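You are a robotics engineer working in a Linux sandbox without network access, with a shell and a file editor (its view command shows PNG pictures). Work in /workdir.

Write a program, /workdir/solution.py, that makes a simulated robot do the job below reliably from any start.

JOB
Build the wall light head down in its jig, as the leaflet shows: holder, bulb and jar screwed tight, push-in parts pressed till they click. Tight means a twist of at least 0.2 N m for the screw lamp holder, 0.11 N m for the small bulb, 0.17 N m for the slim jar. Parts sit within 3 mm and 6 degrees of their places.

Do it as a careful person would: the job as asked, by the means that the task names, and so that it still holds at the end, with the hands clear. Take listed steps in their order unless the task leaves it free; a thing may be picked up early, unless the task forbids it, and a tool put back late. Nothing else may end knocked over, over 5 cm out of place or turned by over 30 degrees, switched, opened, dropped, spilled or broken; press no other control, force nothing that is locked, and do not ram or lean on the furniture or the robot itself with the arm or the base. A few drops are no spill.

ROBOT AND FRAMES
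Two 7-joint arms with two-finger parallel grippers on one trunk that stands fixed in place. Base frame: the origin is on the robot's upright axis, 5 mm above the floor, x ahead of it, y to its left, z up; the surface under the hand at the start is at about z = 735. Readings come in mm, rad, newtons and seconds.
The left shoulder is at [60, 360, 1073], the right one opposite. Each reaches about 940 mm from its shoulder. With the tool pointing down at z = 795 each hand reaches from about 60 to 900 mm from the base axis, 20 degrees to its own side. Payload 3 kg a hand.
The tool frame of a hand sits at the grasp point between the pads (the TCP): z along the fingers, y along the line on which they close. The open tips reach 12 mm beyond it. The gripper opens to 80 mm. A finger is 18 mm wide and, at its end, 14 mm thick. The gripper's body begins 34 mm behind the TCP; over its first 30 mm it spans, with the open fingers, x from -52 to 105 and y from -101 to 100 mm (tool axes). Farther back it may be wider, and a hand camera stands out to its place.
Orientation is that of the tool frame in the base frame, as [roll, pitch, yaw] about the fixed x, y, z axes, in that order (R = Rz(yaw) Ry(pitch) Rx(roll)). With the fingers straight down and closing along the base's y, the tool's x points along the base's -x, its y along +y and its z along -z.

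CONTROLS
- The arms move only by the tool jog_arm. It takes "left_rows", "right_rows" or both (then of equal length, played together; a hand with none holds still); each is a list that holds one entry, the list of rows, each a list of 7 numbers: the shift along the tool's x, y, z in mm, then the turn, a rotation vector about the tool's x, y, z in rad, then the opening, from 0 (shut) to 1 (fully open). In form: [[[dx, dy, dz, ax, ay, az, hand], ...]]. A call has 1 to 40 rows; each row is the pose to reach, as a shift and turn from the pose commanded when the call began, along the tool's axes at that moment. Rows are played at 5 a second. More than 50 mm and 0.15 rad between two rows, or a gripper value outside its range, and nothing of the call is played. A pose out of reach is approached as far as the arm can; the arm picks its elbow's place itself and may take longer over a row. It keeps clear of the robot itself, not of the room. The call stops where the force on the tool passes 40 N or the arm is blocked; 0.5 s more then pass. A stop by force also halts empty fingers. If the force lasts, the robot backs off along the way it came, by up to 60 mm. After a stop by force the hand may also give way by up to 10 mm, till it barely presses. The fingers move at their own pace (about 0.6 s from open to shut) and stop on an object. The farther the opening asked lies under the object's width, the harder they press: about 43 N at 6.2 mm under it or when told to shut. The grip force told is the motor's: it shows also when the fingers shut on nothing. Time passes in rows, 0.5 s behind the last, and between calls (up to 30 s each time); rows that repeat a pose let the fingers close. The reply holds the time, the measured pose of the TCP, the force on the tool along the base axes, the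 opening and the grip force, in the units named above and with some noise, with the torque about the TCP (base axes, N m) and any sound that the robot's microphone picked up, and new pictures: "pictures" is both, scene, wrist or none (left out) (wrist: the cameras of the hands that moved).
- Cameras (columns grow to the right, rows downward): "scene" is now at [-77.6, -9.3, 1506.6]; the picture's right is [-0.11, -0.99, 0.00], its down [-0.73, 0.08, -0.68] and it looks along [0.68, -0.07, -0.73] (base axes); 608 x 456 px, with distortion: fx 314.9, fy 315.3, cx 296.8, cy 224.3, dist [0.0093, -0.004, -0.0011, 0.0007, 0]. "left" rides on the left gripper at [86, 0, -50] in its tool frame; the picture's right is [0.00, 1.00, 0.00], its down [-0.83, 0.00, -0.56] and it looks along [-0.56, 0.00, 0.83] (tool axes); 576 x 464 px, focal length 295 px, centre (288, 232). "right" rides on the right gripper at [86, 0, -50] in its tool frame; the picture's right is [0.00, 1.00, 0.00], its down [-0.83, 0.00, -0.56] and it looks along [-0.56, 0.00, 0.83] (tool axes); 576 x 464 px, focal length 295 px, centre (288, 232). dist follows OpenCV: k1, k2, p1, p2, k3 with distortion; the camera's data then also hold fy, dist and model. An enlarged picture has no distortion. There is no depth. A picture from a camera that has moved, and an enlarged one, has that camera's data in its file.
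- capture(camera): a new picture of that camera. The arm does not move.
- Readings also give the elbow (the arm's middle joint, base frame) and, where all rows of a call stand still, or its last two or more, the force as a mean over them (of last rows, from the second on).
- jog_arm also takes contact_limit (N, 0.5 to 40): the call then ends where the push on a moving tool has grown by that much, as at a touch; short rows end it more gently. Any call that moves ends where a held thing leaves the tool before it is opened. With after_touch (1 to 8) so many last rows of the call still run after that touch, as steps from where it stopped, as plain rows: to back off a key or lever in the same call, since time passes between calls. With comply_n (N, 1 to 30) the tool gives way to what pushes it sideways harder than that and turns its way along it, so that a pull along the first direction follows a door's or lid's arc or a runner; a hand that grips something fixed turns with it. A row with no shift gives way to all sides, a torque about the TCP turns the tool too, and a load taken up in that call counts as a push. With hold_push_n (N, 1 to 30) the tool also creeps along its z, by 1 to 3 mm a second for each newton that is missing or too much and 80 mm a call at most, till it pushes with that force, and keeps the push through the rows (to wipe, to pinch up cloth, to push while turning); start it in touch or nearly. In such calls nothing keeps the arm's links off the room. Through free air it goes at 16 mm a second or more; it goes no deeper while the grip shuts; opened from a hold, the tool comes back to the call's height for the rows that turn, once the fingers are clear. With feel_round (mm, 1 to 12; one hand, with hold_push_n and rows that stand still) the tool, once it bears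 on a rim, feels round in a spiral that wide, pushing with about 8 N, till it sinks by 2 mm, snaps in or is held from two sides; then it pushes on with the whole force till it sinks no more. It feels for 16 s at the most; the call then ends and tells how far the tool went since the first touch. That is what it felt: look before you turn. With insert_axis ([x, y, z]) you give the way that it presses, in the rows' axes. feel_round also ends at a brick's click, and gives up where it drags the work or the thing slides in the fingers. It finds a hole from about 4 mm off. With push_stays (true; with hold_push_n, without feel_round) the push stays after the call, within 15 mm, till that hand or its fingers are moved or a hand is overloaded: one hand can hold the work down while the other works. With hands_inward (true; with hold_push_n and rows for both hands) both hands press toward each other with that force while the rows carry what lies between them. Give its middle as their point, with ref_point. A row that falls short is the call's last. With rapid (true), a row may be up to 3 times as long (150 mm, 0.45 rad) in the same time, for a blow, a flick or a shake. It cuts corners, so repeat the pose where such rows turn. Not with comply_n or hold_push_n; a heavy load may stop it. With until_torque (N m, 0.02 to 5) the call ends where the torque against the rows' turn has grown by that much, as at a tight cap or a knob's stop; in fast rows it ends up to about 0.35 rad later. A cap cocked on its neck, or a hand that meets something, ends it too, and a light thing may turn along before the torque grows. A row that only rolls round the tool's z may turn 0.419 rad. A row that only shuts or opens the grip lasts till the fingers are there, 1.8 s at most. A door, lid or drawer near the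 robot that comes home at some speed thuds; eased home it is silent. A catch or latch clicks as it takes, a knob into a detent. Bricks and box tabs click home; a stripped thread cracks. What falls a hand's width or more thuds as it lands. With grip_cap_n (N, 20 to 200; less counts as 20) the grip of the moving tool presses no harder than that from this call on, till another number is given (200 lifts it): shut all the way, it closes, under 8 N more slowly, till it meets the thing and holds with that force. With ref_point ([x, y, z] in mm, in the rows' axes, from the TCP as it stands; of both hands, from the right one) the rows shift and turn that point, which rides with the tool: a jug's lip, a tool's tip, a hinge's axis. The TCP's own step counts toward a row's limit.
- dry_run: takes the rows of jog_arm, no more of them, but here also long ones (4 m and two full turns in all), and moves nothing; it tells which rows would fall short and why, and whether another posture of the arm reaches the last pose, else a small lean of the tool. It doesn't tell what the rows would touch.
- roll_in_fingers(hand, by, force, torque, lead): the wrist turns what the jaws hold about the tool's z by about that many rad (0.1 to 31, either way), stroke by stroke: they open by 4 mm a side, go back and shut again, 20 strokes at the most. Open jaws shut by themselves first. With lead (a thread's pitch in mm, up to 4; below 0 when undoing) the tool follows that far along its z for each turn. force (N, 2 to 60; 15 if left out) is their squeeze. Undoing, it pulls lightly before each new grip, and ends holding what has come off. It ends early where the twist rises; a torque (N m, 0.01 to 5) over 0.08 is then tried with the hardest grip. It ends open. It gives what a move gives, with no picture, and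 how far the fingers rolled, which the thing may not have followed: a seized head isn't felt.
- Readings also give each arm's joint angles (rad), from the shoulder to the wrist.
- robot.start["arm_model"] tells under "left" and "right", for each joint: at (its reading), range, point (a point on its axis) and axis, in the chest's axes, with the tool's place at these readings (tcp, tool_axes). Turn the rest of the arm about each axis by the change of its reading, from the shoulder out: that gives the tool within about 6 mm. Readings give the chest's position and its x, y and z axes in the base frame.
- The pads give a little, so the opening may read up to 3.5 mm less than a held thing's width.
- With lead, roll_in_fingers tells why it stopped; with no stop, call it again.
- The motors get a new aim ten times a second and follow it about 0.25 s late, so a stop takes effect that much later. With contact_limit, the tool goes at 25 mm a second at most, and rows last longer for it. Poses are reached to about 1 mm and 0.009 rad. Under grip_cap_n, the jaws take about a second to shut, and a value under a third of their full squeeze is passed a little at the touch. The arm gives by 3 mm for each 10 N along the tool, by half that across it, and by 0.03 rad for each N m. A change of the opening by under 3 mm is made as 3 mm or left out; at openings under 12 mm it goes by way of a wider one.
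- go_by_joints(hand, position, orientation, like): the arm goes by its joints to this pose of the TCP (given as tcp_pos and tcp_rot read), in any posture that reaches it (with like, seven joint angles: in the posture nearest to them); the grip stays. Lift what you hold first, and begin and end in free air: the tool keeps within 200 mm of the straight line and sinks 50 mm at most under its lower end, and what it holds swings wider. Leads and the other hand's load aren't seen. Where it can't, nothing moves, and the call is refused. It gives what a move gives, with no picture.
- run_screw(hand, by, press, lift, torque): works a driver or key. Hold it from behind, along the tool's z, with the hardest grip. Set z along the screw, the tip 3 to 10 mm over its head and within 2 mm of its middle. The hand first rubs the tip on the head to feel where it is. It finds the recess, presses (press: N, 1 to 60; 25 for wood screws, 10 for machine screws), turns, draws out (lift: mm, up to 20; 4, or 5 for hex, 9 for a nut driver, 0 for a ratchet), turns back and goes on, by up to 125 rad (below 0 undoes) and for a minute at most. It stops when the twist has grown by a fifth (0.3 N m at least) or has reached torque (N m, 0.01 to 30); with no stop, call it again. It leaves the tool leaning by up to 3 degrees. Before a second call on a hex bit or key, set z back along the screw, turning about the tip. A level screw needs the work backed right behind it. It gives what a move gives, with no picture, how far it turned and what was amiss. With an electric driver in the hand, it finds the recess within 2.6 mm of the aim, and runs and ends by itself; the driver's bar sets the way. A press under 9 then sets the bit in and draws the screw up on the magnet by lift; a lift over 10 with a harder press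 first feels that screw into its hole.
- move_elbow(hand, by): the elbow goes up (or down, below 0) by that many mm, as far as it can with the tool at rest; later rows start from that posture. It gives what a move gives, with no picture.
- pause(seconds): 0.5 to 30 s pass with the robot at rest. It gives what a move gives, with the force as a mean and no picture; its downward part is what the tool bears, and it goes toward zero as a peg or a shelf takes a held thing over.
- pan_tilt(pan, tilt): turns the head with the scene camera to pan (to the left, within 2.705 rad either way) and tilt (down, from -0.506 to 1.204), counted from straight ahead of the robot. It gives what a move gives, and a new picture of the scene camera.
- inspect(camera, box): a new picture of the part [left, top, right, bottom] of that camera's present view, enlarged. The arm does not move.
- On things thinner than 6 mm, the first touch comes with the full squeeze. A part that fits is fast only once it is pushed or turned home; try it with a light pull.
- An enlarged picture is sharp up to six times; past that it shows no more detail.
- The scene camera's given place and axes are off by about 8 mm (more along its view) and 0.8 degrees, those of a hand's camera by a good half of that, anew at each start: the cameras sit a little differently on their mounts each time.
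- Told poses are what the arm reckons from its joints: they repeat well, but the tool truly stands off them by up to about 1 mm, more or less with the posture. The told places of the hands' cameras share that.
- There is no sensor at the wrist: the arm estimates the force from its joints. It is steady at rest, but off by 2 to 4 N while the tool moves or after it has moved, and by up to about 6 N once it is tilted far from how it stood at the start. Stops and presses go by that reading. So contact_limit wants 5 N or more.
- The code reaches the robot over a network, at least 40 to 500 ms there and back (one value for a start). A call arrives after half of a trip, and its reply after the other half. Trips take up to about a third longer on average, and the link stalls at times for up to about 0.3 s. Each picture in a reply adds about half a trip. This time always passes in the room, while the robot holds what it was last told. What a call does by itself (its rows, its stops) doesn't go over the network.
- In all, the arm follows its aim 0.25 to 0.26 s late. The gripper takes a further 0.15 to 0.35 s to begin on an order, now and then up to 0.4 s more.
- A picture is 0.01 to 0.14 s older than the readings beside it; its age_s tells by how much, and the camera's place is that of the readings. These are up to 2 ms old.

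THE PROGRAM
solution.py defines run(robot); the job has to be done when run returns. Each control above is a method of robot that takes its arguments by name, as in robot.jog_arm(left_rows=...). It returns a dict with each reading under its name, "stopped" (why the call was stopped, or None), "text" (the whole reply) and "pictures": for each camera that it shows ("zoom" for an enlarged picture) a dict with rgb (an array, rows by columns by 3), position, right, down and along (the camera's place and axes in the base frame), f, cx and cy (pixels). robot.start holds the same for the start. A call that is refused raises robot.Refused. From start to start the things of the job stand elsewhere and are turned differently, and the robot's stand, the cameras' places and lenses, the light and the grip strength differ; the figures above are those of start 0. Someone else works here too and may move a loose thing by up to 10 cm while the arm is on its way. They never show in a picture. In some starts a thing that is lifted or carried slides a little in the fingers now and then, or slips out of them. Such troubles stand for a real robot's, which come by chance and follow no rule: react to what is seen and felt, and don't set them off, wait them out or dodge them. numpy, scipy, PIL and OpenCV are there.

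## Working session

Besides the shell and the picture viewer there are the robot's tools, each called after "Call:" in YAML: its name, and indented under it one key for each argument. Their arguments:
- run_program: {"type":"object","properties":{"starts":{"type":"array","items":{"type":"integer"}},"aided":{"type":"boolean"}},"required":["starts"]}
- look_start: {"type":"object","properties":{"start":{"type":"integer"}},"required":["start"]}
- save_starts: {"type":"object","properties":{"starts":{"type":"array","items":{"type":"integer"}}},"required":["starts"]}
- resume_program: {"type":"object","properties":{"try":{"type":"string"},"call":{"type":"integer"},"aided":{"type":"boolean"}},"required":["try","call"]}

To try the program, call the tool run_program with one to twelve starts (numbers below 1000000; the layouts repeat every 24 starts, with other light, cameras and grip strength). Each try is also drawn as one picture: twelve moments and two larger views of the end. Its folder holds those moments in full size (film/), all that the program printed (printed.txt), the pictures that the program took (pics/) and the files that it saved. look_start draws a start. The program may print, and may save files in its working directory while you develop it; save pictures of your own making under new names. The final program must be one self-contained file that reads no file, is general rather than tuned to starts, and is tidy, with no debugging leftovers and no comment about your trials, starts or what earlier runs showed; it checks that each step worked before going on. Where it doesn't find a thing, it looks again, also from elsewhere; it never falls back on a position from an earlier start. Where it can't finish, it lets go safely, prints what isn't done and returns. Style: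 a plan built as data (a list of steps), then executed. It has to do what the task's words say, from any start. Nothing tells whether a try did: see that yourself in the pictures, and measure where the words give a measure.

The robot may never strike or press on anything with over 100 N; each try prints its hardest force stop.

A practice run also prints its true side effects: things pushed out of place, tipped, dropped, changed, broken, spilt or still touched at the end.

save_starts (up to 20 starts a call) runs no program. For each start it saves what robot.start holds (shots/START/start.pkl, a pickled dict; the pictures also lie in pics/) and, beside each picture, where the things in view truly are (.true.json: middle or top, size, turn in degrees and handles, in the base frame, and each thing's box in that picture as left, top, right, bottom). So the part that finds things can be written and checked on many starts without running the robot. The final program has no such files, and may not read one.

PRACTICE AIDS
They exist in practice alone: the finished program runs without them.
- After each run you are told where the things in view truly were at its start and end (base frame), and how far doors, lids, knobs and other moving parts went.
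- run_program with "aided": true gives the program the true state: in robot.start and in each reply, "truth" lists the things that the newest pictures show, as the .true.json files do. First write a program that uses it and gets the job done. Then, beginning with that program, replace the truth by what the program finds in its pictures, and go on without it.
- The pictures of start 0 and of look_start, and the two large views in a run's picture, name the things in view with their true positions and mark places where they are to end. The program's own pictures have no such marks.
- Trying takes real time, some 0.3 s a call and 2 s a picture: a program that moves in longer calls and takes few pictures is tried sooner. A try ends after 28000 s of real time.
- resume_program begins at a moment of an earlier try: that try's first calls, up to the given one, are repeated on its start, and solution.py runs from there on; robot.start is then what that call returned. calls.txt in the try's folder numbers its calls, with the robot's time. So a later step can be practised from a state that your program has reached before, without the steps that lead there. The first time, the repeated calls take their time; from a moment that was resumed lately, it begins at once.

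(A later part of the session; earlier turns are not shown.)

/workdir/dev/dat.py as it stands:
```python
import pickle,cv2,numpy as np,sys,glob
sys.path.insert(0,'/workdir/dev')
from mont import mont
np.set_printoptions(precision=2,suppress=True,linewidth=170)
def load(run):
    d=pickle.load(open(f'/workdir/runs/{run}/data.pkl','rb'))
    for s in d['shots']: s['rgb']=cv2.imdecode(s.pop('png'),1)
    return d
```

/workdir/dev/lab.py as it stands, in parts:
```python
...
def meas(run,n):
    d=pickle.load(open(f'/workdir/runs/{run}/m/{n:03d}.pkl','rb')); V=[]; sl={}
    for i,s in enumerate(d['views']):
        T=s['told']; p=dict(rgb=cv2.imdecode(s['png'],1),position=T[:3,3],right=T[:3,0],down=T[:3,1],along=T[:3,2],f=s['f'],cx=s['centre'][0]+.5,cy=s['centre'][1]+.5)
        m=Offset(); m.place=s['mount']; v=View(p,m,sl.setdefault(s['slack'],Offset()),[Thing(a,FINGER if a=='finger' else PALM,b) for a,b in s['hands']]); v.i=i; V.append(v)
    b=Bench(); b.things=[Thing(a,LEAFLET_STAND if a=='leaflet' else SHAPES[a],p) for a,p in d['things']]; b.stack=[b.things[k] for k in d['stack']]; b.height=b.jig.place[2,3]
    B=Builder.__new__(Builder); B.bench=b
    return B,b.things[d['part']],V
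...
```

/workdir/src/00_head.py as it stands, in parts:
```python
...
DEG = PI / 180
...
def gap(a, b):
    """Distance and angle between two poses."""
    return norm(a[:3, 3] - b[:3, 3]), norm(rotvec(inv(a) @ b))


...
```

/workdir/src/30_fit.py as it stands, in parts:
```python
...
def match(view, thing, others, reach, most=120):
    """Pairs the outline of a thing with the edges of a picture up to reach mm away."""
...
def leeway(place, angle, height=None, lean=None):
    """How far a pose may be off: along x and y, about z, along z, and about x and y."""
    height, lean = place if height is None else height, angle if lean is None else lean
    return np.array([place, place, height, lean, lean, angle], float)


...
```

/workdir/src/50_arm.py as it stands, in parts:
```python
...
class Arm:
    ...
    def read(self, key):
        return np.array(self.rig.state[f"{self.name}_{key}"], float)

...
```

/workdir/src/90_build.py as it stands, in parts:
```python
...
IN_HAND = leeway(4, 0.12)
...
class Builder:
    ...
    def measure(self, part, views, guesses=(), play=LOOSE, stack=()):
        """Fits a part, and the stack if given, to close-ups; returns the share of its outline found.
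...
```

```bash
cd /workdir && python3 -c "
import cv2,numpy as np
ims=[cv2.imread(f'runs/027_start99/m/{k:03d}.jpg') for k in (56,57,58,59)]
print([i.shape for i in ims])
w=max(i.shape[1] for i in ims)
im=np.vstack([cv2.copyMakeBorder(i,0,0,0,w-i.shape[1],0) for i in ims]); s=1700/im.shape[1]
cv2.imwrite('v/a.png',cv2.resize(im,None,fx=s,fy=s,interpolation=cv2.INTER_AREA))"; cat dev/lab.py; cat src/30_fit.py
```

```text
[(464, 2304, 3), (464, 2304, 3), (464, 2304, 3), (464, 2304, 3)]
import os
os.environ['OPENBLAS_NUM_THREADS']='1'
exec(open('/workdir/dev/dat.py').read())
import time
for f in sorted(glob.glob('/workdir/src/[0-9]*.py')): exec(compile(open(f).read(),f,'exec'))
def overlay(v,things,others=(),gamma=0.75,up=1,crop=None):
    im=(255*(v.rgb[...,::-1]/255)**gamma).astype('uint8')
    if up!=1: im=cv2.resize(im,None,fx=up,fy=up,interpolation=cv2.INTER_CUBIC)
    im=np.ascontiguousarray(im); allp=[]
    for t in things:
        p,n,_=v.contour(t,[o for o in [*things,*others] if o is not t],2000)
        for q in v.project(apply(t.place,p)):
            q=(q+0.5)*up-0.5; allp.append(q); cv2.circle(im,(int(q[0]*16),int(q[1]*16)),10,(0,255,0),-1,cv2.LINE_AA,4)
    if crop and allp:
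        a=np.array(allp); c=(a.min(0)+a.max(0))/2; h=(a.max(0)-a.min(0)).max()*0.6
        s=crop/(2*h); im=cv2.warpAffine(im,np.array([[s,0,crop/2-s*c[0]],[0,s,crop/2-s*c[1]]]),(crop,crop))
    im=np.ascontiguousarray(im[::-1,::-1]); cv2.putText(im,str(getattr(v,'i','')),(3,18),0,0.6,(0,255,255),2)
    return im
def slacks(views): return {v.slack:SLACK for v in views}
def edge_report(views,thing,others=(),reach=1.5,minn=12):
    """per circle / line: least-squares shift of the edge"""
    groups={}; sh=thing.shape
    for v in views:
        m=match(v,thing,others,reach,3000)
        if not m: continue
        miss,local=misses(m)
        push=np.column_stack([m.normals,-(m.normals*local[:,:2]).sum(1)/local[:,2]])*v.f/local[:,2:]
        own=push@(inv(v.camera)@thing.place)[:3,:3]; k=np.linalg.norm(own,axis=1); own/=k[:,None]; miss=miss/k
        for p,g,e,c in zip(m.points,own,miss,m.clear):
            if c<0.4: continue
            key=None
            for x,y,r0,z0,r1,z1,_ in sh.cones:
                r=np.hypot(p[0]-x,p[1]-y); o=unit([p[0]-x,p[1]-y,0])
                if abs(r-r0)+abs(p[2]-z0)<1e-4: key=f'rim@{x:g},{y:g} r{r0:g} z{z0:g}'; row=[g@o,g[2],g[0]*(x!=0),g[1]*(x!=0)]; break
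                if z1>p[2]>z0 and abs(r-r0-(r1-r0)*(p[2]-z0)/(z1-z0))<1e-4: key=f'side@{x:g},{y:g} r{r0:g} z{z0:g}'; row=[g@o,0,g[0]*(x!=0),g[1]*(x!=0)]
            if key is None:
                j=np.abs(sh.edges[:,:3]-p).sum(1).argmin(); t=sh.edges[j,3:6]
                if abs(t).max()<0.9999: key='mark'; row=[g@np.cross(t,Z),0,g[0],g[1]]
                else: key='line '+','.join('*' if abs(a)>0.5 else f'{b:g}' for a,b in zip(t,p)); row=[*(g*(1-abs(t))),0]
            groups.setdefault(key,[]).append((*row,-e))
    out=[]
    for k,g in sorted(groups.items()):
        g=np.array(g)
        if len(g)<minn: continue
        A,b=g[:,:4],g[:,4]; w=np.ones(len(b))
        for it in range(12):
            x=np.linalg.solve(A.T@(A*w[:,None])+0.01*w.sum()*np.eye(4),A.T@(w*b)); w=1/(1+((A@x-b)/0.15)**2)
        out.append(f"{k} n{len(g)}: {' '.join(f'{a:.2f}' for a in (x[:3] if k[0]=='l' else x if abs(x[2:]).sum() else x[:2]))} e{np.median(abs(A@x-b)):.2f}")
    print(thing.name,' | '.join(out))
def true_place(t,shape,mid=None):
    R=turn(t['yaw']*DEG*Z); return pose(t['centre'],R)@pose(-np.array(shape.middle if mid is None else mid))
LONG={'hood':'cone hood','disc':'centring disc','spacer':'spacer tube','lid':'drilled lid','holder':'screw lamp holder','sleeve':'sealing sleeve','pipe':'bracket pipe','connector':'lever connector','cover':'bracket cover','plate':'wall plate','bulb':'small bulb','jar':'slim jar','collar':'trim collar','jig':'lamp jig'}
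def rectify(v,place,o,ax,ay,rx,ry,scale,tick=10,gamma=0.6):
    xs=np.arange(rx[0],rx[1],1/scale); ys=np.arange(ry[1],ry[0],-1/scale)
    P=np.array(o,float)+xs[None,:,None]*np.array(ax)+ys[:,None,None]*np.array(ay)
    im=cv2.remap(v.rgb[...,::-1],v.project(apply(place,P)).astype('f4'),None,cv2.INTER_CUBIC)
    im=np.ascontiguousarray((255*(im/255)**gamma).astype('uint8'))
    for x in np.arange(np.ceil(rx[0]/tick)*tick,rx[1],tick):
        u=int(round((x-rx[0])*scale)); cv2.putText(im,f'{x:g}',(u-8,12),0,0.4,(0,255,255),1)
        for y in np.arange(np.ceil(ry[0]/tick)*tick,ry[1],tick):
            w=int(round((ry[1]-y)*scale)); cv2.circle(im,(u,w),1,(0,0,255),-1); cv2.putText(im,f'{y:g}',(0,w+4),0,0.4,(0,255,255),1)
    return im
def survey_views(run):
    d=load(run); M={h:Offset() for h in('left','right')}; V=[]
    for i,s in enumerate(d['shots']):
        a=s['rgb']; s['rgb']=joined(joined(a[:464,:576],a[:464,576:],1),joined(a[464:,:576],a[464:,576:],1),0)
        T=s['told']; p=dict(rgb=s['rgb'],position=T[:3,3],right=T[:3,0],down=T[:3,1],along=T[:3,2],f=s['f'],cx=s['centre'][0]+.5,cy=s['centre'][1]+.5)
        v=View(p,M[s['hand']],Offset(),[t for h,w in s['widths'].items() for t in hand_at(s['tools'][h],w)]); v.tag=s['tag']; v.hand=s['hand']; v.i=i; V.append(v)
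    return d,V,M
def meas(run,n):
    d=pickle.load(open(f'/workdir/runs/{run}/m/{n:03d}.pkl','rb')); V=[]; sl={}
    for i,s in enumerate(d['views']):
        T=s['told']; p=dict(rgb=cv2.imdecode(s['png'],1),position=T[:3,3],right=T[:3,0],down=T[:3,1],along=T[:3,2],f=s['f'],cx=s['centre'][0]+.5,cy=s['centre'][1]+.5)
        m=Offset(); m.place=s['mount']; v=View(p,m,sl.setdefault(s['slack'],Offset()),[Thing(a,FINGER if a=='finger' else PALM,b) for a,b in s['hands']]); v.i=i; V.append(v)
    b=Bench(); b.things=[Thing(a,LEAFLET_STAND if a=='leaflet' else SHAPES[a],p) for a,p in d['things']]; b.stack=[b.things[k] for k in d['stack']]; b.height=b.jig.place[2,3]
    B=Builder.__new__(Builder); B.bench=b
    return B,b.things[d['part']],V
def crop(v,things,point,radius,size=400,gamma=0.55,others=()):
    c=v.project(point); r=radius*v.f/norm(point-v.camera[:3,3]); s=size/2/r
    up=unit(v.project(point+Z)-c); R=s*np.array([[-up[1],up[0]],[-up[0],-up[1]]]); A=np.column_stack([R,size/2-R@c])
    im=cv2.warpAffine((255*(v.rgb[...,::-1]/255)**gamma).astype('uint8'),A,(size,size),flags=cv2.INTER_CUBIC)
    for k,t in enumerate(things):
        p,n,_=v.contour(t,[o for o in [*things,*others] if o is not t],2000)
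        for q in v.project(apply(t.place,p))@R.T+A[:,2]: cv2.circle(im,(int(q[0]*16),int(q[1]*16)),14,(0,255,0) if k==0 else (255,0,255),-1,cv2.LINE_AA,4)
    return im
import re
class Fake:
    class Refused(Exception): pass
    def __init__(s,n): s.start=pickle.load(open(f'/workdir/shots/{n%24}/start.pkl','rb'))
def rig_at(run,call):
    r=Rig(Fake(int(run.split('start')[1])))
    for l in open(f'/workdir/runs/{run}/texts.txt'):
        if int(l.split()[0])>call: break
        for k,v in re.findall(r'; ((?:left|right)_[a-z_ ]+): (\[[^]]*\]|[\d.]+)',l): r.state[k]=eval(v)
    for a in r.arms: a.opening=a.width
    return r
def last_m(run,name,k=-1,views=None):
    return int([m for m in re.findall(r' m(\d+) '+name+r' (\d+)',open(f'/workdir/runs/{run}/log.txt').read()) if views in (None,int(m[1]))][k][0])
def planner_at(run,n,step):
    B,p,V=meas(run,n); B.rig=Rig(Fake(int(run.split('start')[1]))); B.hands=Hands(B.rig,B.bench)
    B.measure(p,V,twins(p))
    if p.shape.round: p.place=p.place@turn(np.arctan2(p.place[2,1],p.place[2,0])*Z)
    return B,p,V,B.planner(PLAN[step],p)
def gs(g): return f'w{g.width:g}t{np.arctan2(g.tool[2,0],-g.tool[2,2])/DEG:.0f}z{g.tool[2,3]:.0f}'
import json
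def history(run,pt,lo,hi,radius,size=220,most=8):
    out=[]; pt=np.array(pt,float)
    for k in range(lo,hi+1):
        f=f'/workdir/runs/{run}/pics/{k:03d}_zoom.json'
        if not os.path.exists(f): continue
        j=json.load(open(f)); j['rgb']=np.zeros((464,576,3)); v=View(j,Offset(),Offset(),[])
        if v.inside(v.project(pt),10): out.append((k,f,v))
    ims=[]
    for i in sorted(set(np.linspace(0,len(out)-1,most).astype(int))):
        k,f,v=out[i]; v.rgb=cv2.imread(f[:-4]+'png')[...,::-1]; im=crop(v,[],pt,radius,size,0.8); cv2.putText(im,str(k),(3,18),0,0.6,(0,255,255),2); ims.append(im)
    return np.hstack(ims)
def overviews(run,lo,hi,state=0):
    """Views of the overviews that a run took between two calls"""
    st=pickle.load(open(f'/workdir/runs/{run}/state{state}.pkl','rb')); M=[Offset(),Offset()]
    for m,p in zip(M,st['mounts']): m.place=p
    V=[]; k=lo; P=lambda k:f'/workdir/runs/{run}/pics/{k:03d}_zoom.'
    while k<=hi:
        if all(os.path.exists(P(k+i)+'json') for i in range(4)) and abs(json.load(open(P(k)+'json'))['cx']-576)<9 and abs(json.load(open(P(k+3)+'json'))['cx'])<9:
            j=json.load(open(P(k)+'json')); t=[cv2.imread(P(k+i)+'png')[...,::-1] for i in range(4)]
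            j['rgb']=joined(joined(t[0],t[1],1),joined(t[2],t[3],1),0); r=rig_at(run,k)
            a=int(np.argmin([norm(a.eye-j['position']) for a in r.arms]))
            v=View(j,M[a],Offset(),[p for a in r.arms for p in hand_at(a.pose,a.width)]); v.i=k; V.append(v); k+=4
        else: k+=1
    return V
def bench_at(run,state):
    d=pickle.load(open(f'/workdir/runs/{run}/state{state}.pkl','rb')); b=Bench()
    b.things=[Thing(a,LEAFLET_STAND if a=='leaflet' else SHAPES[a],p) for a,p in d['things']]; b.stack=[b.things[k] for k in d['stack']]; b.height=d['height']; return b
def survey_of(rn):
    t=open(f'/workdir/runs/{rn}/log.txt').read(); end=int(re.search(r'(\d+) +mounts',t)[1]); first=[int(x) for x in re.findall(r'(\d+) +find jig',t)][-1]
    M={h:Offset() for h in('left','right')}; V=[]
    for f in sorted(glob.glob(f'/workdir/runs/{rn}/ov/*.pkl')):
        if first<=int(f[-8:-4])<=end:
            s=pickle.load(open(f,'rb')); P=s['told']; p=dict(rgb=cv2.imdecode(s['png'],1),position=P[:3,3],right=P[:3,0],down=P[:3,1],along=P[:3,2],f=s['f'],cx=s['centre'][0]+.5,cy=s['centre'][1]+.5)
            V.append(View(p,M[s['arm']],Offset(),[Thing(a,FINGER if a=='finger' else PALM,b) for a,b in s['hands']]))
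    x=[float(a) for a in re.split('[ |]',re.findall(r'find jig \S+ <(.*)>',t)[-1])]
    return V,M,pose(x[:3],turn(x[5]*DEG*Z))


# ---------------------------------------------------------------- fitting models to pictures

PALENESS = np.array([-0.72, 0, 1])  # of red, green and blue; nil for wood, in light and in shade


class Offset:
    """A small correction of a camera's pose."""

    def __init__(self):
        self.place = np.eye(4)


class View:
    """One picture, with the camera's pose and the hands where they stood when it was taken."""

    def __init__(self, picture, mount, slack, hands):
        self.rgb = np.ascontiguousarray(picture["rgb"], dtype=np.uint8)
        axes = np.array([picture["right"], picture["down"], picture["along"]]).T
        self.told = pose(picture["position"], Rotation.from_matrix(axes).as_matrix())
        self.f, self.centre = picture["f"], np.array([picture["cx"], picture["cy"]]) - 0.5
        self.size = np.array(self.rgb.shape[1::-1])
        self.mount, self.slack, self.hands = mount, slack, hands

    @property
    def camera(self):
        return self.told @ self.mount.place @ self.slack.place

    def pixels(self, local):
        return self.f * local[..., :2] / np.maximum(local[..., 2:], 1) + self.centre

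    def project(self, points):
        return self.pixels(apply(inv(self.camera), points))

    def inside(self, pixels, margin=3):
        return ((pixels > margin) & (pixels < self.size - 1 - margin)).all(axis=-1)

    def remoteness(self, point):
        """The distance of a point from the camera, and more if it is hidden or not well in the picture."""
        aside = np.abs(2 * self.project(point) / self.size - 1).max()
        return norm(point - self.camera[:3, 3]) + 200 * min(aside, 2) ** 8 + 300 * (not self.sees(point[None], [])[0])

    def on_level(self, pixels, height):
        """Where the rays through pixels meet a level plane."""
        flat = (np.asarray(pixels, float) - self.centre) / self.f
        camera = self.camera
        rays = flat @ camera[:3, :2].T + camera[:3, 2]
        return camera[:3, 3] + rays * (height - camera[2, 3]) / np.minimum(rays[..., 2:], -0.05)

    def sees(self, points, things):
        """Which points no thing and no hand hides."""
        return in_sight(self.camera[:3, 3], points, [*things, *self.hands])

    def contour(self, thing, others, most):
        """Visible outline points of a thing in its own frame, their normals in the picture, and which are faint."""
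        local = inv(self.camera) @ thing.place
        points, tangents, outward = thing.shape.outline(inv(local)[:3, 3])
        pixels = self.pixels(apply(local, points))
        run = self.pixels(apply(local, points + tangents)) - pixels
        long = np.linalg.norm(run, axis=1) * apply(local, points)[:, 2] / self.f > 0.25
        keep = np.flatnonzero(self.inside(pixels) & long)
        keep = keep[sample(len(keep), 2 * most)]
        shown, faint = thing.shape.showing(inv(local)[:3, 3], points[keep], outward[keep])
        shown[shown] = self.sees(apply(thing.place, points + 0.15 * outward)[keep[shown]], others)
        return points[keep[shown]], unit(run[keep[shown], ::-1] * (1, -1)), faint[shown]

    def edges(self, pixels, normals, reach, glass):
        """For each outline pixel, how far along its normal the picture's edge lies, and how clear it is."""
        scale = 4 if reach >= 20 else 2 if reach >= 9 or glass else 1
        channels = np.column_stack([np.eye(3), PALENESS * (4 if glass else 1.5)]).astype(np.float32)
        steps = np.arange(-int(reach / scale) - 4, int(reach / scale) + 5) * scale
        line = pixels[:, None] + steps[:, None] * normals[:, None]
        aside = 2 * scale * (normals[:, ::-1] * (1, -1))[:, None]
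        low, high = np.maximum([line.min(axis=(0, 1)) - 5 * scale, line.max(axis=(0, 1)) + 6 * scale], 0).astype(int)
        patch = cv2.GaussianBlur(self.rgb[low[1]:high[1], low[0]:high[0]], (0, 0), 0.7 * scale)
        left, middle, right = (cv2.remap(patch, (line + k * aside - low).astype(np.float32), None,
                                         cv2.INTER_LINEAR, borderMode=cv2.BORDER_REPLICATE) @ channels
                               for k in (-1, 0, 1))
        profile = (left + middle + right) / 3
        slope = np.linalg.norm(profile[:, 2:] - profile[:, :-2], axis=2)
        askew = np.linalg.norm(right - left, axis=2)[:, 2:-2] / 2
        before, here, after = slope[:, :-2], slope[:, 1:-1], slope[:, 2:]
        contrast = np.maximum(here - askew - np.percentile(slope, 20, axis=1, keepdims=True), 0)
        contrast /= 40 + profile[:, 2:-2, :3].mean(axis=2)
        clear = contrast ** 2 / (contrast ** 2 + 0.05 ** 2) * (here >= before) * (here > after)
        merit = clear * contrast ** 0.3 * np.exp(-(steps[2:-2] / reach) ** 2)
        best = np.arange(len(pixels)), merit.argmax(axis=1)
        bend = np.minimum(before[best] + after[best] - 2 * here[best], -1e-3)
        return steps[2:-2][best[1]] + scale * np.clip((before[best] - after[best]) / (2 * bend), -1, 1), clear[best]


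Match = namedtuple("Match", "view thing points normals faint found clear grain")


def match(view, thing, others, reach, most=120):
    """Pairs the outline of a thing with the edges of a picture up to reach mm away."""
    points, normals, faint = view.contour(thing, [other for other in others if other is not thing], most)
    if len(points) < 6:
        return None
    local = apply(inv(view.camera) @ thing.place, points)
    grain = np.median(local[:, 2]) / view.f
    pixels = view.pixels(local)
    offsets, clear = view.edges(pixels, normals, float(np.clip(reach / grain, 2.5, 60)), thing.shape.colour == GLASS)
    return Match(view, thing, points, normals, faint, (pixels * normals).sum(axis=1) + offsets, clear, grain)


def misses(pair):
    local = apply(inv(pair.view.camera) @ pair.thing.place, pair.points)
    return (pair.view.pixels(local) * pair.normals).sum(axis=1) - pair.found, local


def share_found(pairs):
    hits, lacks = 0.0, 8.0
    for pair in pairs:
        found = pair.clear / (1 + (misses(pair)[0] / max(1.0, 0.3 / pair.grain)) ** 4)
        hits, lacks = hits + found.sum(), lacks + (1 - found) @ np.where(pair.faint, 0.3, 1)
    return hits / (hits + lacks)


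def orange_found(views, thing):
    """How red the pictures are where a thing is orange, which tells its two ends apart."""
    points = apply(thing.place, thing.shape.skin[thing.shape.skin[:, 6] == ORANGE, :3])
    if not views or not len(points):
        return 0.0
    shown = [cv2.remap(view.rgb, np.float32([view.project(points)]), None, cv2.INTER_LINEAR)[0] for view in views]
    red, _, blue = np.vstack(shown).T + 10.0
    return np.mean((red - blue) / (red + blue))


def leeway(place, angle, height=None, lean=None):
    """How far a pose may be off: along x and y, about z, along z, and about x and y."""
    height, lean = place if height is None else height, angle if lean is None else lean
    return np.array([place, place, height, lean, lean, angle], float)


SLACK = leeway(0.25, 0.0008)


def members(item):
    return item if isinstance(item, tuple) else (item,)


def sensitivities(pair, local, items):
    """How the misses of a match change with a shift and a turn of each item."""
    push = np.column_stack([pair.normals, -(pair.normals * local[:, :2]).sum(axis=1) / local[:, 2]])
    push *= pair.view.f / local[:, 2:]
    jacobian = np.zeros((len(push), len(items), 6))
    for k, item in enumerate(items):
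        if item in (pair.view.mount, pair.view.slack):
            jacobian[:, k] = -np.hstack([push, np.cross(local, push)])
        elif pair.thing in members(item):
            way = push @ pair.view.camera[:3, :3].T
            lever = apply(pair.thing.place, pair.points) - members(item)[0].middle
            jacobian[:, k] = np.hstack([way, np.cross(lever, way)])
    return jacobian.reshape(len(push), -1)


def fit(views, things, free, others=(), reaches=(4, 2, 1, 0.5), most=120):
    """Moves things and cameras till the outlines lie on the pictures' edges.

    free maps each camera offset, thing, or tuple of things that move as one, to its leeway.
    Returns the share of each thing's outline that was found.
    """
    stiff = np.concatenate([np.zeros(0), *free.values()]) ** -2.0
    moved = np.zeros(len(stiff))
    others = list(dict.fromkeys([*things, *others]))
    for reach in reaches:
        pairs = [match(view, thing, others, reach, most) for view in views for thing in things]
        pairs = [pair for pair in pairs if pair]
        for width in (0.6, 0.35, 0.2) if free else ():
            normal, pull = np.diag(stiff), stiff * moved
            for pair in pairs:
                miss, local = misses(pair)
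                jacobian = sensitivities(pair, local, free)
                sigma = max(0.6, width * reach / pair.grain)
                weight = pair.clear / (1 + (miss / sigma) ** 2 / 2) ** 2 / (1.5 + 0.5 * sigma) ** 2
                normal += jacobian.T @ (jacobian * weight[:, None])
                pull += jacobian.T @ (weight * miss)
            steps = -np.linalg.solve(normal, pull)
            moved += steps
            for item, step in zip(free, steps.reshape(-1, 6)):
                if isinstance(item, Offset):
                    item.place = item.place @ pose(step[:3], turn(step[3:]))
                    continue
                change = pose(step[:3]) @ turn_about(members(item)[0].middle, step[3:])
                for thing in members(item):
                    thing.place = change @ thing.place
    return [share_found([pair for pair in pairs if pair.thing is thing]) for thing in things]
```

View /workdir/v/a.png

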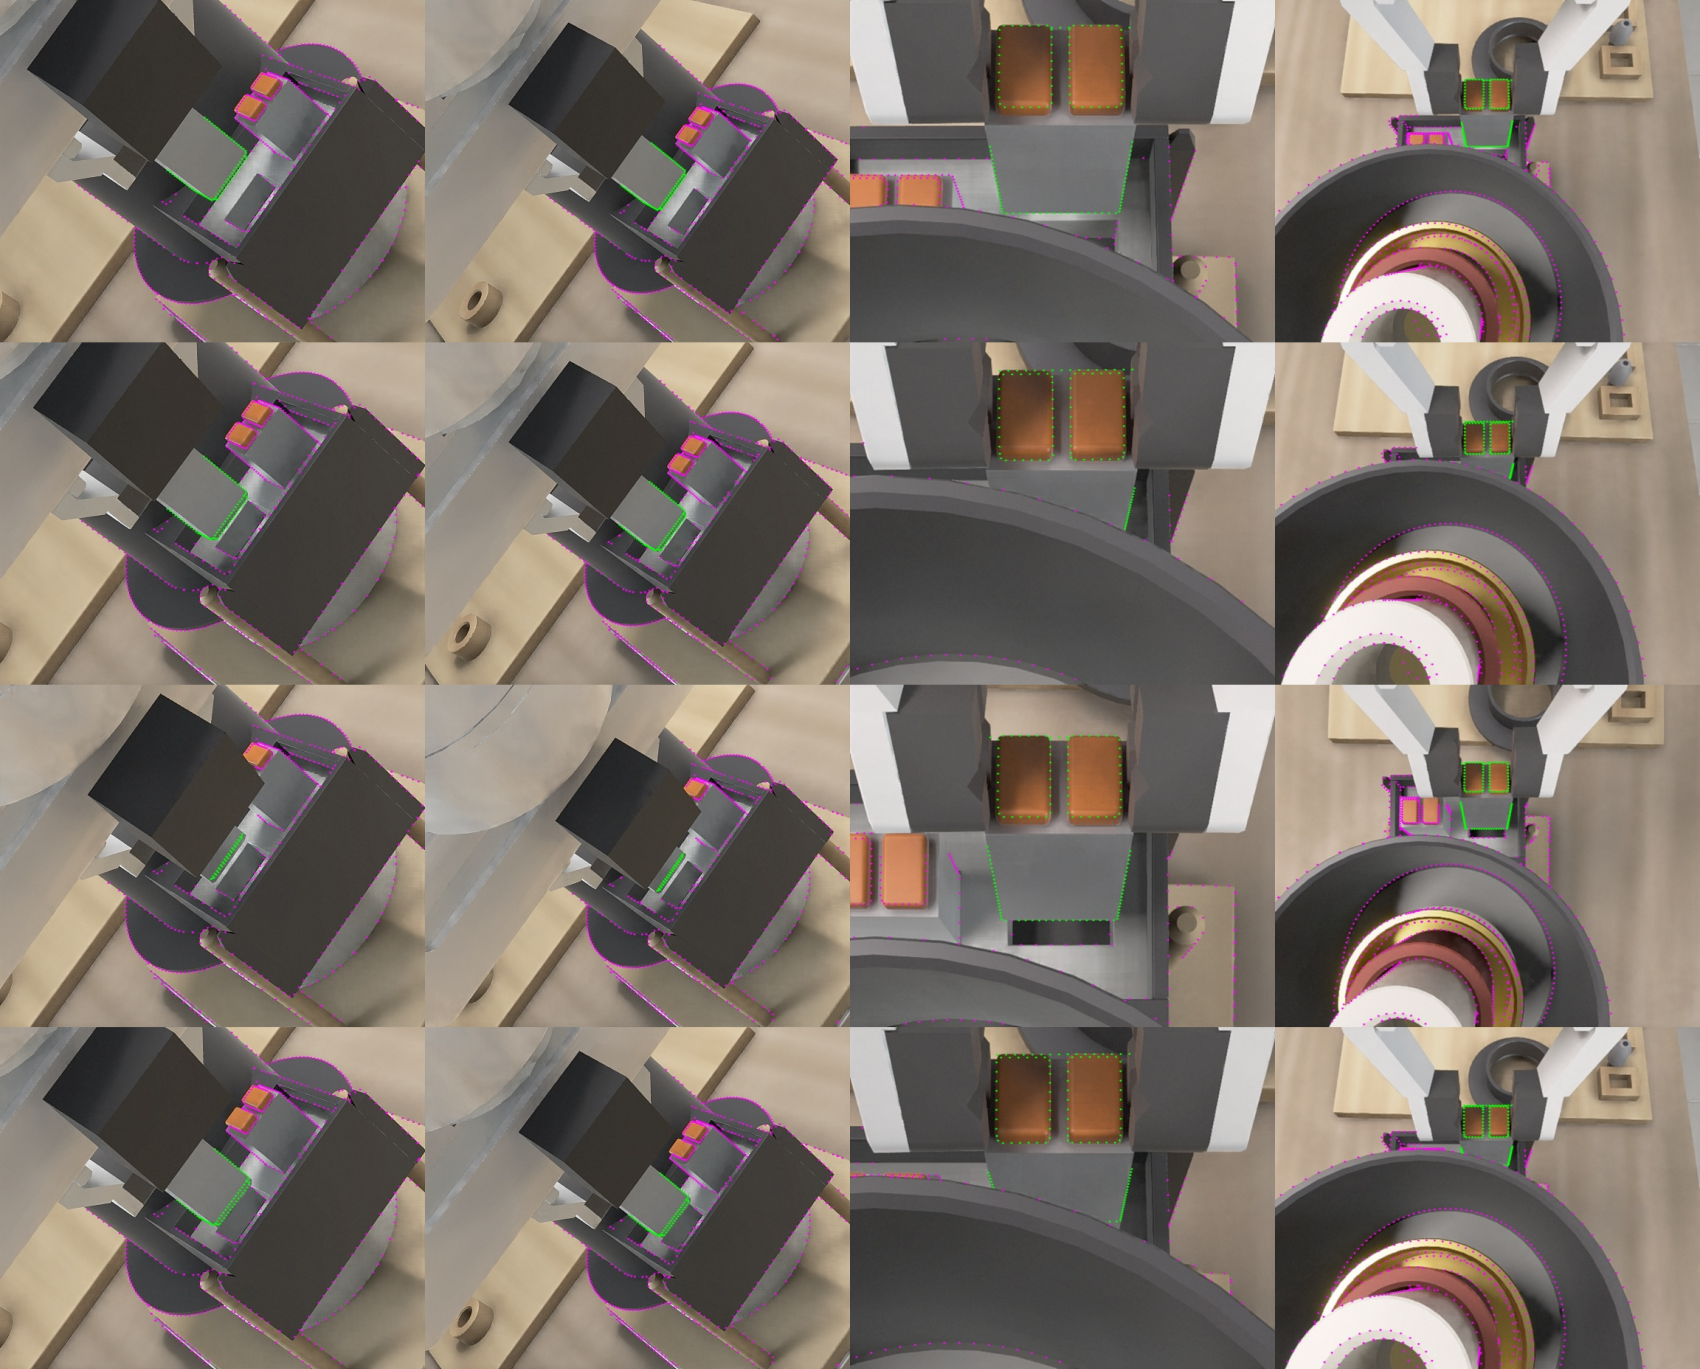

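```bash
cd /workdir && cat dev/hook.py | head -120; cat > dev/h1.py <<'E'
exec(open('/workdir/dev/lab.py').read())
k=int(sys.argv[1]); todo=[]
for f in sorted(glob.glob('runs/02[467]*/log.txt')):
    rn=f.split('/')[1]; on=False; n=0
    for l in open(f):
        if re.match(r' *\d+ +line_up ',l): on=True
        if re.match(r' *\d+ +insert ',l): n=0
        if re.match(r' *\d+ +(lower|is_home|advance|TROUBLE) ',l): on=False
        m=re.search(r' m(\d+) (\w+) (\d+) share ([\d.]+) moved .* ([\d.]+)deg',l)
        if m and on:
            n+=1
            if float(m[5])>3.5: todo.append((rn,int(m[1]),n,float(m[5])))
for rn,m,n,deg in todo[k::2]:
    out=[]
    for play in (IN_HAND,leeway(2,0.04),leeway(1.5,0.015)):
        B,p,V=meas(rn,m); p0=p.place; s=B.measure(p,V,[],play,B.bench.stack)
        out.append(f'{s:.2f} {gap(p0,p.place)[1]/DEG:4.1f}')
    print(rn,m,p.name,'#',n,deg,' | '.join(out),flush=True)
E
python3 dev/h1.py 0 > /tmp/h0 & python3 dev/h1.py 1 > /tmp/h1; wait; sort -k1,1 -k2,2n /tmp/h0 /tmp/h1
```

```text
# ================================================================ DEV HOOK
import pickle as _pk, time as _tm, re as _re, traceback as _tb, os as _os
np.set_printoptions(precision=2, suppress=True, linewidth=200)
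_D = dict(depth=0, calls=0, t=0, n=0, f=None, step=-1, truth=[], builder=None)
def _s(a):
    if isinstance(a, np.ndarray) and a.shape == (4, 4): return '<' + ' '.join(f'{v:.1f}' for v in a[:3, 3]) + '|' + ' '.join(f'{v:.1f}' for v in [*(swing(Z * np.sign(a[2, 2] + 1e-9), a[:3, 2])[:2] / DEG), heading(a) / DEG]) + '>'
    if isinstance(a, np.ndarray): return str(a.round(1)) if a.size < 8 else '.'
    if isinstance(a, (Arm, Thing)): return a.name
    if isinstance(a, Step): return a.part
    if isinstance(a, Grasp): return f'G(w{a.width} t{np.arctan2(a.tool[2, 0], -a.tool[2, 2]) / DEG:.0f} z{a.tool[2, 3]:.0f})'
    if isinstance(a, (float, np.floating)): return f'{a:.2f}'
    if isinstance(a, (tuple, list)): return '(' + ' '.join(map(_s, a)) + ')' if len(a) < 6 else f'[{len(a)}]'
    if isinstance(a, (View, Clues)): return 'v'
    return str(a)[:300]
def note(*a):
    if _D['f'] is None: _D['f'] = open('log.txt', 'a')
    print(f"{_D['calls']:4d} " + ' ' * _D['depth'] + ' '.join(map(_s, a)), file=_D['f'], flush=True)
def _trace(cls, *names, quiet=False):
    for name in names:
        def make(f, name):
            def g(self, *a, **k):
                if not quiet: note(name, *a)
                _D['depth'] += 1
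                try: r = f(self, *a, **k)
                except Trouble as t:
                    if not getattr(t, 'told', 0): note('TROUBLE', name, t); t.told = 1
                    raise
                finally: _D['depth'] -= 1
                if quiet: note(name, *(a if quiet == 2 else ()), '->', r)
                return r
            return g
        if hasattr(cls, name): setattr(cls, name, make(getattr(cls, name), name))
_trace(Builder, *[n for n, f in vars(Builder).items() if callable(f) and n not in 'home aim planner measure measure_held loose balls __init__ offset height attempt roll is_within persist recover'.split()])
_of = Builder.offset
def _off(self, step, part):
    r = _of(self, step, part); f = __import__('sys')._getframe(1)
    if f.f_code.co_name == 'lower': note('probed', r)
    if f.f_back.f_code.co_name == 'is_home': note('verify', 0.0, r)
    return r
Builder.offset = _off
_ln = Arm.line
def _l(self, goal, step=20):
    _ln(self, goal, step)
    if step == 10: note('  res', (self.pose - goal)[:3, 3], rotvec(self.pose @ inv(goal)) * 1000)
Arm.line = _l
_trace(Arm, 'nothing'); _trace(Planner, 'pick', 'hand_over', 'finishing', 'put_down', 'shove', quiet=True); _trace(Hands, 'watch', quiet=True); _trace(Arm, 'probe', quiet=True)
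_wm = Arm.would_meet
def _w(self, poses):
    r = _wm(self, poses); _D['calls'] += 1
    if r: note('WOULD MEET', self.name, poses[-1])
    return r
Arm.would_meet = _w
_lk = likeliest
def likeliest(clues, shape, *a):
    r = _lk(clues, shape, *a); note('find', shape, *r); return r
_call = Rig.call
_STD = None
def _c(self, control, **k):
    _D['calls'] += 1
    try: r = _call(self, control, **k)
    except Dropped: note('# DROP', control, self.state['stopped'], self.left.width, self.right.width); raise
    _D['t'] = r.get('t', _D['t'])
    extra = {a: b for a, b in r.items() if a not in self.robot.start and 'allow a turn' not in a and 'stopped in' not in a and 'so far' not in a and a not in ('stopped', 'text', 'truth', 'pictures')}
    if 'truth' in r: _D['truth'] = r['truth']
    hand = k.get('hand') or ('left' if 'left_rows' in k else 'right')
    opts = {a: b for a, b in k.items() if 'rows' not in a and a != 'insert_axis'}
    if control in ('move_elbow', 'go_by_joints'): note('ELBOW' if 'elb' in control else 'UNTWIST', hand, np.array(r[hand + '_elbow']), np.array(r[hand + '_joint angles']), r['stopped'])
    if control != 'inspect' and (opts and r['stopped'] or r['stopped'] or any('mean' not in a for a in extra)):
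        note('#', control, hand, str(opts), ('touch' if 'changed by' in r['stopped'] else 'STOP ' + str(r['stopped'])[:160]) if r['stopped'] else '', str({a: b for a, b in extra.items() if 'mean' not in a} or ''), 'F', np.array(r[hand + '_ft_force']), 'w', r[hand + '_grip_width'])
    if control != 'inspect':
        with open('texts.txt', 'a') as f: print(_D['calls'], control, opts, r['text'].replace('\n', ' ; '), file=f)
    return r
Rig.call = _c
_grip = Arm.grip
def _g(self, o, *a, **k):
    _grip(self, o, *a, **k); note('grip', self.name, o, '->', self.width, float(self.read('finger_force')))
Arm.grip = _g
def _overlay(v, things, others):
    im = np.ascontiguousarray((255 * (v.rgb[..., ::-1] / 255) ** 0.7).astype('uint8'))
    for k, t in enumerate(things):
        p, n, _ = v.contour(t, [o for o in [*things, *others] if o is not t], 200)
        for q in v.project(apply(t.place, p)): cv2.circle(im, (int(q[0] * 16), int(q[1] * 16)), 12, (0, 255, 0) if k == 0 else (255, 0, 255), -1, cv2.LINE_AA, 4)
    up = v.camera[2, :2]
    return np.ascontiguousarray(im[::-1, ::-1] if up[1] > 0 else im)
_LONG = {'hood': 'cone hood', 'disc': 'centring disc', 'spacer': 'spacer tube', 'lid': 'drilled lid', 'holder': 'screw lamp holder', 'sleeve': 'sealing sleeve', 'pipe': 'bracket pipe', 'connector': 'lever connector', 'cover': 'bracket cover', 'plate': 'wall plate', 'bulb': 'small bulb', 'jar': 'slim jar', 'collar': 'trim collar', 'jig': 'lamp jig'}
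_ov = Arm.overview
def _o(self):
    v = _ov(self); _os.makedirs('ov', exist_ok=True)
    _pk.dump(dict(png=cv2.imencode('.jpg', v.rgb, [1, 96, cv2.IMWRITE_JPEG_SAMPLING_FACTOR, cv2.IMWRITE_JPEG_SAMPLING_FACTOR_444])[1], told=v.told, f=v.f, centre=v.centre, arm=self.name, hands=[(h.name, h.place) for h in v.hands], truth=_D['truth']), open(f"ov/{_D['calls']:04d}.pkl", 'wb'))
    return v
Arm.overview = _o
_measure = Builder.measure
def _m(self, part, views, *a, **k):
    before = part.place; _D['n'] += 1; _os.makedirs('m', exist_ok=True)
    if SAVE: _pk.dump(dict(part=self.bench.things.index(part), things=[(t.name, t.place) for t in self.bench.things], stack=[self.bench.things.index(t) for t in self.bench.stack],
        views=[dict(png=cv2.imencode('.jpg', v.rgb, [1, 96, cv2.IMWRITE_JPEG_SAMPLING_FACTOR, cv2.IMWRITE_JPEG_SAMPLING_FACTOR_444])[1], told=v.told, f=v.f, centre=v.centre, mount=v.mount.place, slack=id(v.slack), hands=[(h.name, h.place) for h in v.hands]) for v in views]), open(f"m/{_D['n']:03d}.pkl", 'wb'))
    r = _measure(self, part, views, *a, **k)
    tr = [t for t in _D['truth'] if t['name'] == _LONG.get(part.name)]
    tr = min(tr, key=lambda t: norm(t['centre'] - part.middle)) if tr else None
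    note(f"m{_D['n']:03d}", part.name, len(views), 'share', r, 'moved', part.middle - apply(before, part.shape.middle), f'{norm(swing(before[:3, 2], part.place[:3, 2])) / DEG:.1f}deg',
         *(['truth err', part.middle - tr['centre'], f"tilt {np.arccos(part.place[2, 2]) / DEG:.1f}/{tr['tilt']}"] if tr else []))
    if views: cv2.imwrite(f"m/{_D['n']:03d}.jpg", np.hstack([_overlay(v, [part] + [t for t in self.bench.stack if t is not part], self.bench.things) for v in views]))
    return r
Builder.measure = _m
def _save(b, tag):
    _pk.dump(dict(calls=_D['calls'], things=[(t.name, t.place) for t in b.bench.things], stack=[b.bench.things.index(t) for t in b.bench.stack], height=b.bench.height,
                  mounts=[a.mount.place for a in b.rig.arms], openings=[a.opening for a in b.rig.arms], start=_D['start']), open(f'state{tag}.pkl', 'wb'))
_carry = Builder.carry_out
def _co(self, step):
    i = [k for k, s in enumerate(PLAN) if s is step][0]
    if i < _D.get("first", 0) or i > (LAST if LAST >= 0 else _D.get("first", 0)): return
    _save(self, i); note(f'===== step {i} {step.part} t={_D["t"]:.0f} cpu={_tm.process_time():.0f}'); _D['step'] = i
    if not any(t.name == step.host for t in self.bench.stack): return
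    try: _carry(self, step)
    except Trouble as t:
        if not SKIP: raise
        note('SKIPPED', t); print('SKIPPED', step.part, t)
        for arm in self.rig.arms:
024_start57 75 grommet # 1 7.9 0.73 12.2 | 0.71  7.8 | 0.63  1.3
024_start57 93 pin # 4 5.9 0.57  4.5 | 0.69  1.4 | 0.68  0.4
024_start60 76 grommet # 1 3.7 0.65  4.3 | 0.60  3.9 | 0.59  2.1
024_start63 69 grommet # 1 4.3 0.74  4.3 | 0.68  3.9 | 0.68  1.6
024_start63 70 grommet # 2 4.8 0.69  4.8 | 0.72  1.7 | 0.72  1.2
024_start67 35 sleeve # 1 8.7 0.88  8.7 | 0.86  8.8 | 0.88  8.3
024_start67 95 grommet # 2 4.4 0.65  4.3 | 0.65  3.6 | 0.65  1.0
024_start70 52 connector # 4 6.3 0.53  0.1 | 0.53  0.2 | 0.53  1.0
024_start70 91 pin # 2 5.2 0.65  5.3 | 0.65  2.2 | 0.65  0.5
024_start70 106 jar # 1 9.0 0.51  8.6 | 0.48  7.1 | 0.48  5.5
024_start70 110 jar # 5 4.8 0.51  4.0 | 0.47  1.2 | 0.46  0.6
024_start70 111 jar # 6 4.3 0.51  4.8 | 0.48  3.4 | 0.51  0.6
026_start78 92 pin # 2 4.0 0.50  4.0 | 0.63  2.0 | 0.58  0.3
026_start79 103 jar # 1 9.7 0.51 11.2 | 0.52  9.8 | 0.40  4.3
026_start83 50 hood # 1 6.0 0.47  6.0 | 0.47  6.0 | 0.46  5.5
026_start83 56 hood # 1 4.6 0.47  4.7 | 0.47  4.7 | 0.47  4.5
026_start87 72 grommet # 1 4.6 0.71 18.7 | 0.57  3.7 | 0.56  1.5
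026_start89 53 connector # 1 13.1 0.30 12.5 | 0.47  4.8 | 0.41  1.8
026_start89 54 connector # 2 13.6 0.71 13.5 | 0.40  7.0 | 0.30  1.0
027_start101 55 connector # 1 7.9 0.70  7.9 | 0.70  7.8 | 0.72  2.0
027_start101 56 connector # 2 7.1 0.73  7.1 | 0.73  7.0 | 0.70  2.1
027_start101 97 pin # 3 3.9 0.71  3.7 | 0.72  0.5 | 0.72  0.1
027_start104 69 cover # 1 5.1 0.84  5.9 | 0.84  5.9 | 0.83  5.9
027_start97 35 sleeve # 1 4.5 0.90  4.9 | 0.86  4.5 | 0.85  4.4
027_start97 48 connector # 1 9.5 0.64  9.5 | 0.70  1.9 | 0.70  1.7
027_start97 49 connector # 2 6.9 0.74  7.0 | 0.73  7.0 | 0.64  1.3
027_start97 71 grommet # 1 5.9 0.69  6.4 | 0.60  5.8 | 0.58  0.6
027_start97 72 grommet # 2 4.1 0.64  4.1 | 0.60  0.8 | 0.61  0.5
027_start98 77 grommet # 1 6.0 0.61  6.3 | 0.61  6.1 | 0.57  0.9
027_start98 78 grommet # 2 8.3 0.65  9.1 | 0.63  2.5 | 0.61  0.7
027_start98 79 grommet # 3 8.4 0.62  8.5 | 0.61  8.0 | 0.60  0.9
027_start98 80 grommet # 4 8.7 0.67  8.6 | 0.61  1.7 | 0.59  0.2
027_start99 57 connector # 2 10.2 0.75  9.9 | 0.80  3.3 | 0.81  0.8
027_start99 58 connector # 3 9.5 0.66  9.5 | 0.65  9.6 | 0.66  2.2
027_start99 59 connector # 4 8.5 0.73  8.6 | 0.73  3.5 | 0.77  0.4
027_start99 60 connector # 1 11.7 0.77 11.7 | 0.77 11.7 | 0.46  4.4
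027_start99 61 connector # 2 9.0 0.58  9.1 | 0.57  6.9 | 0.51  0.7
027_start99 62 connector # 3 9.1 0.75  9.2 | 0.75  9.2 | 0.48  3.5
027_start99 63 connector # 4 9.2 0.60  9.3 | 0.56  4.6 | 0.73  0.8
```

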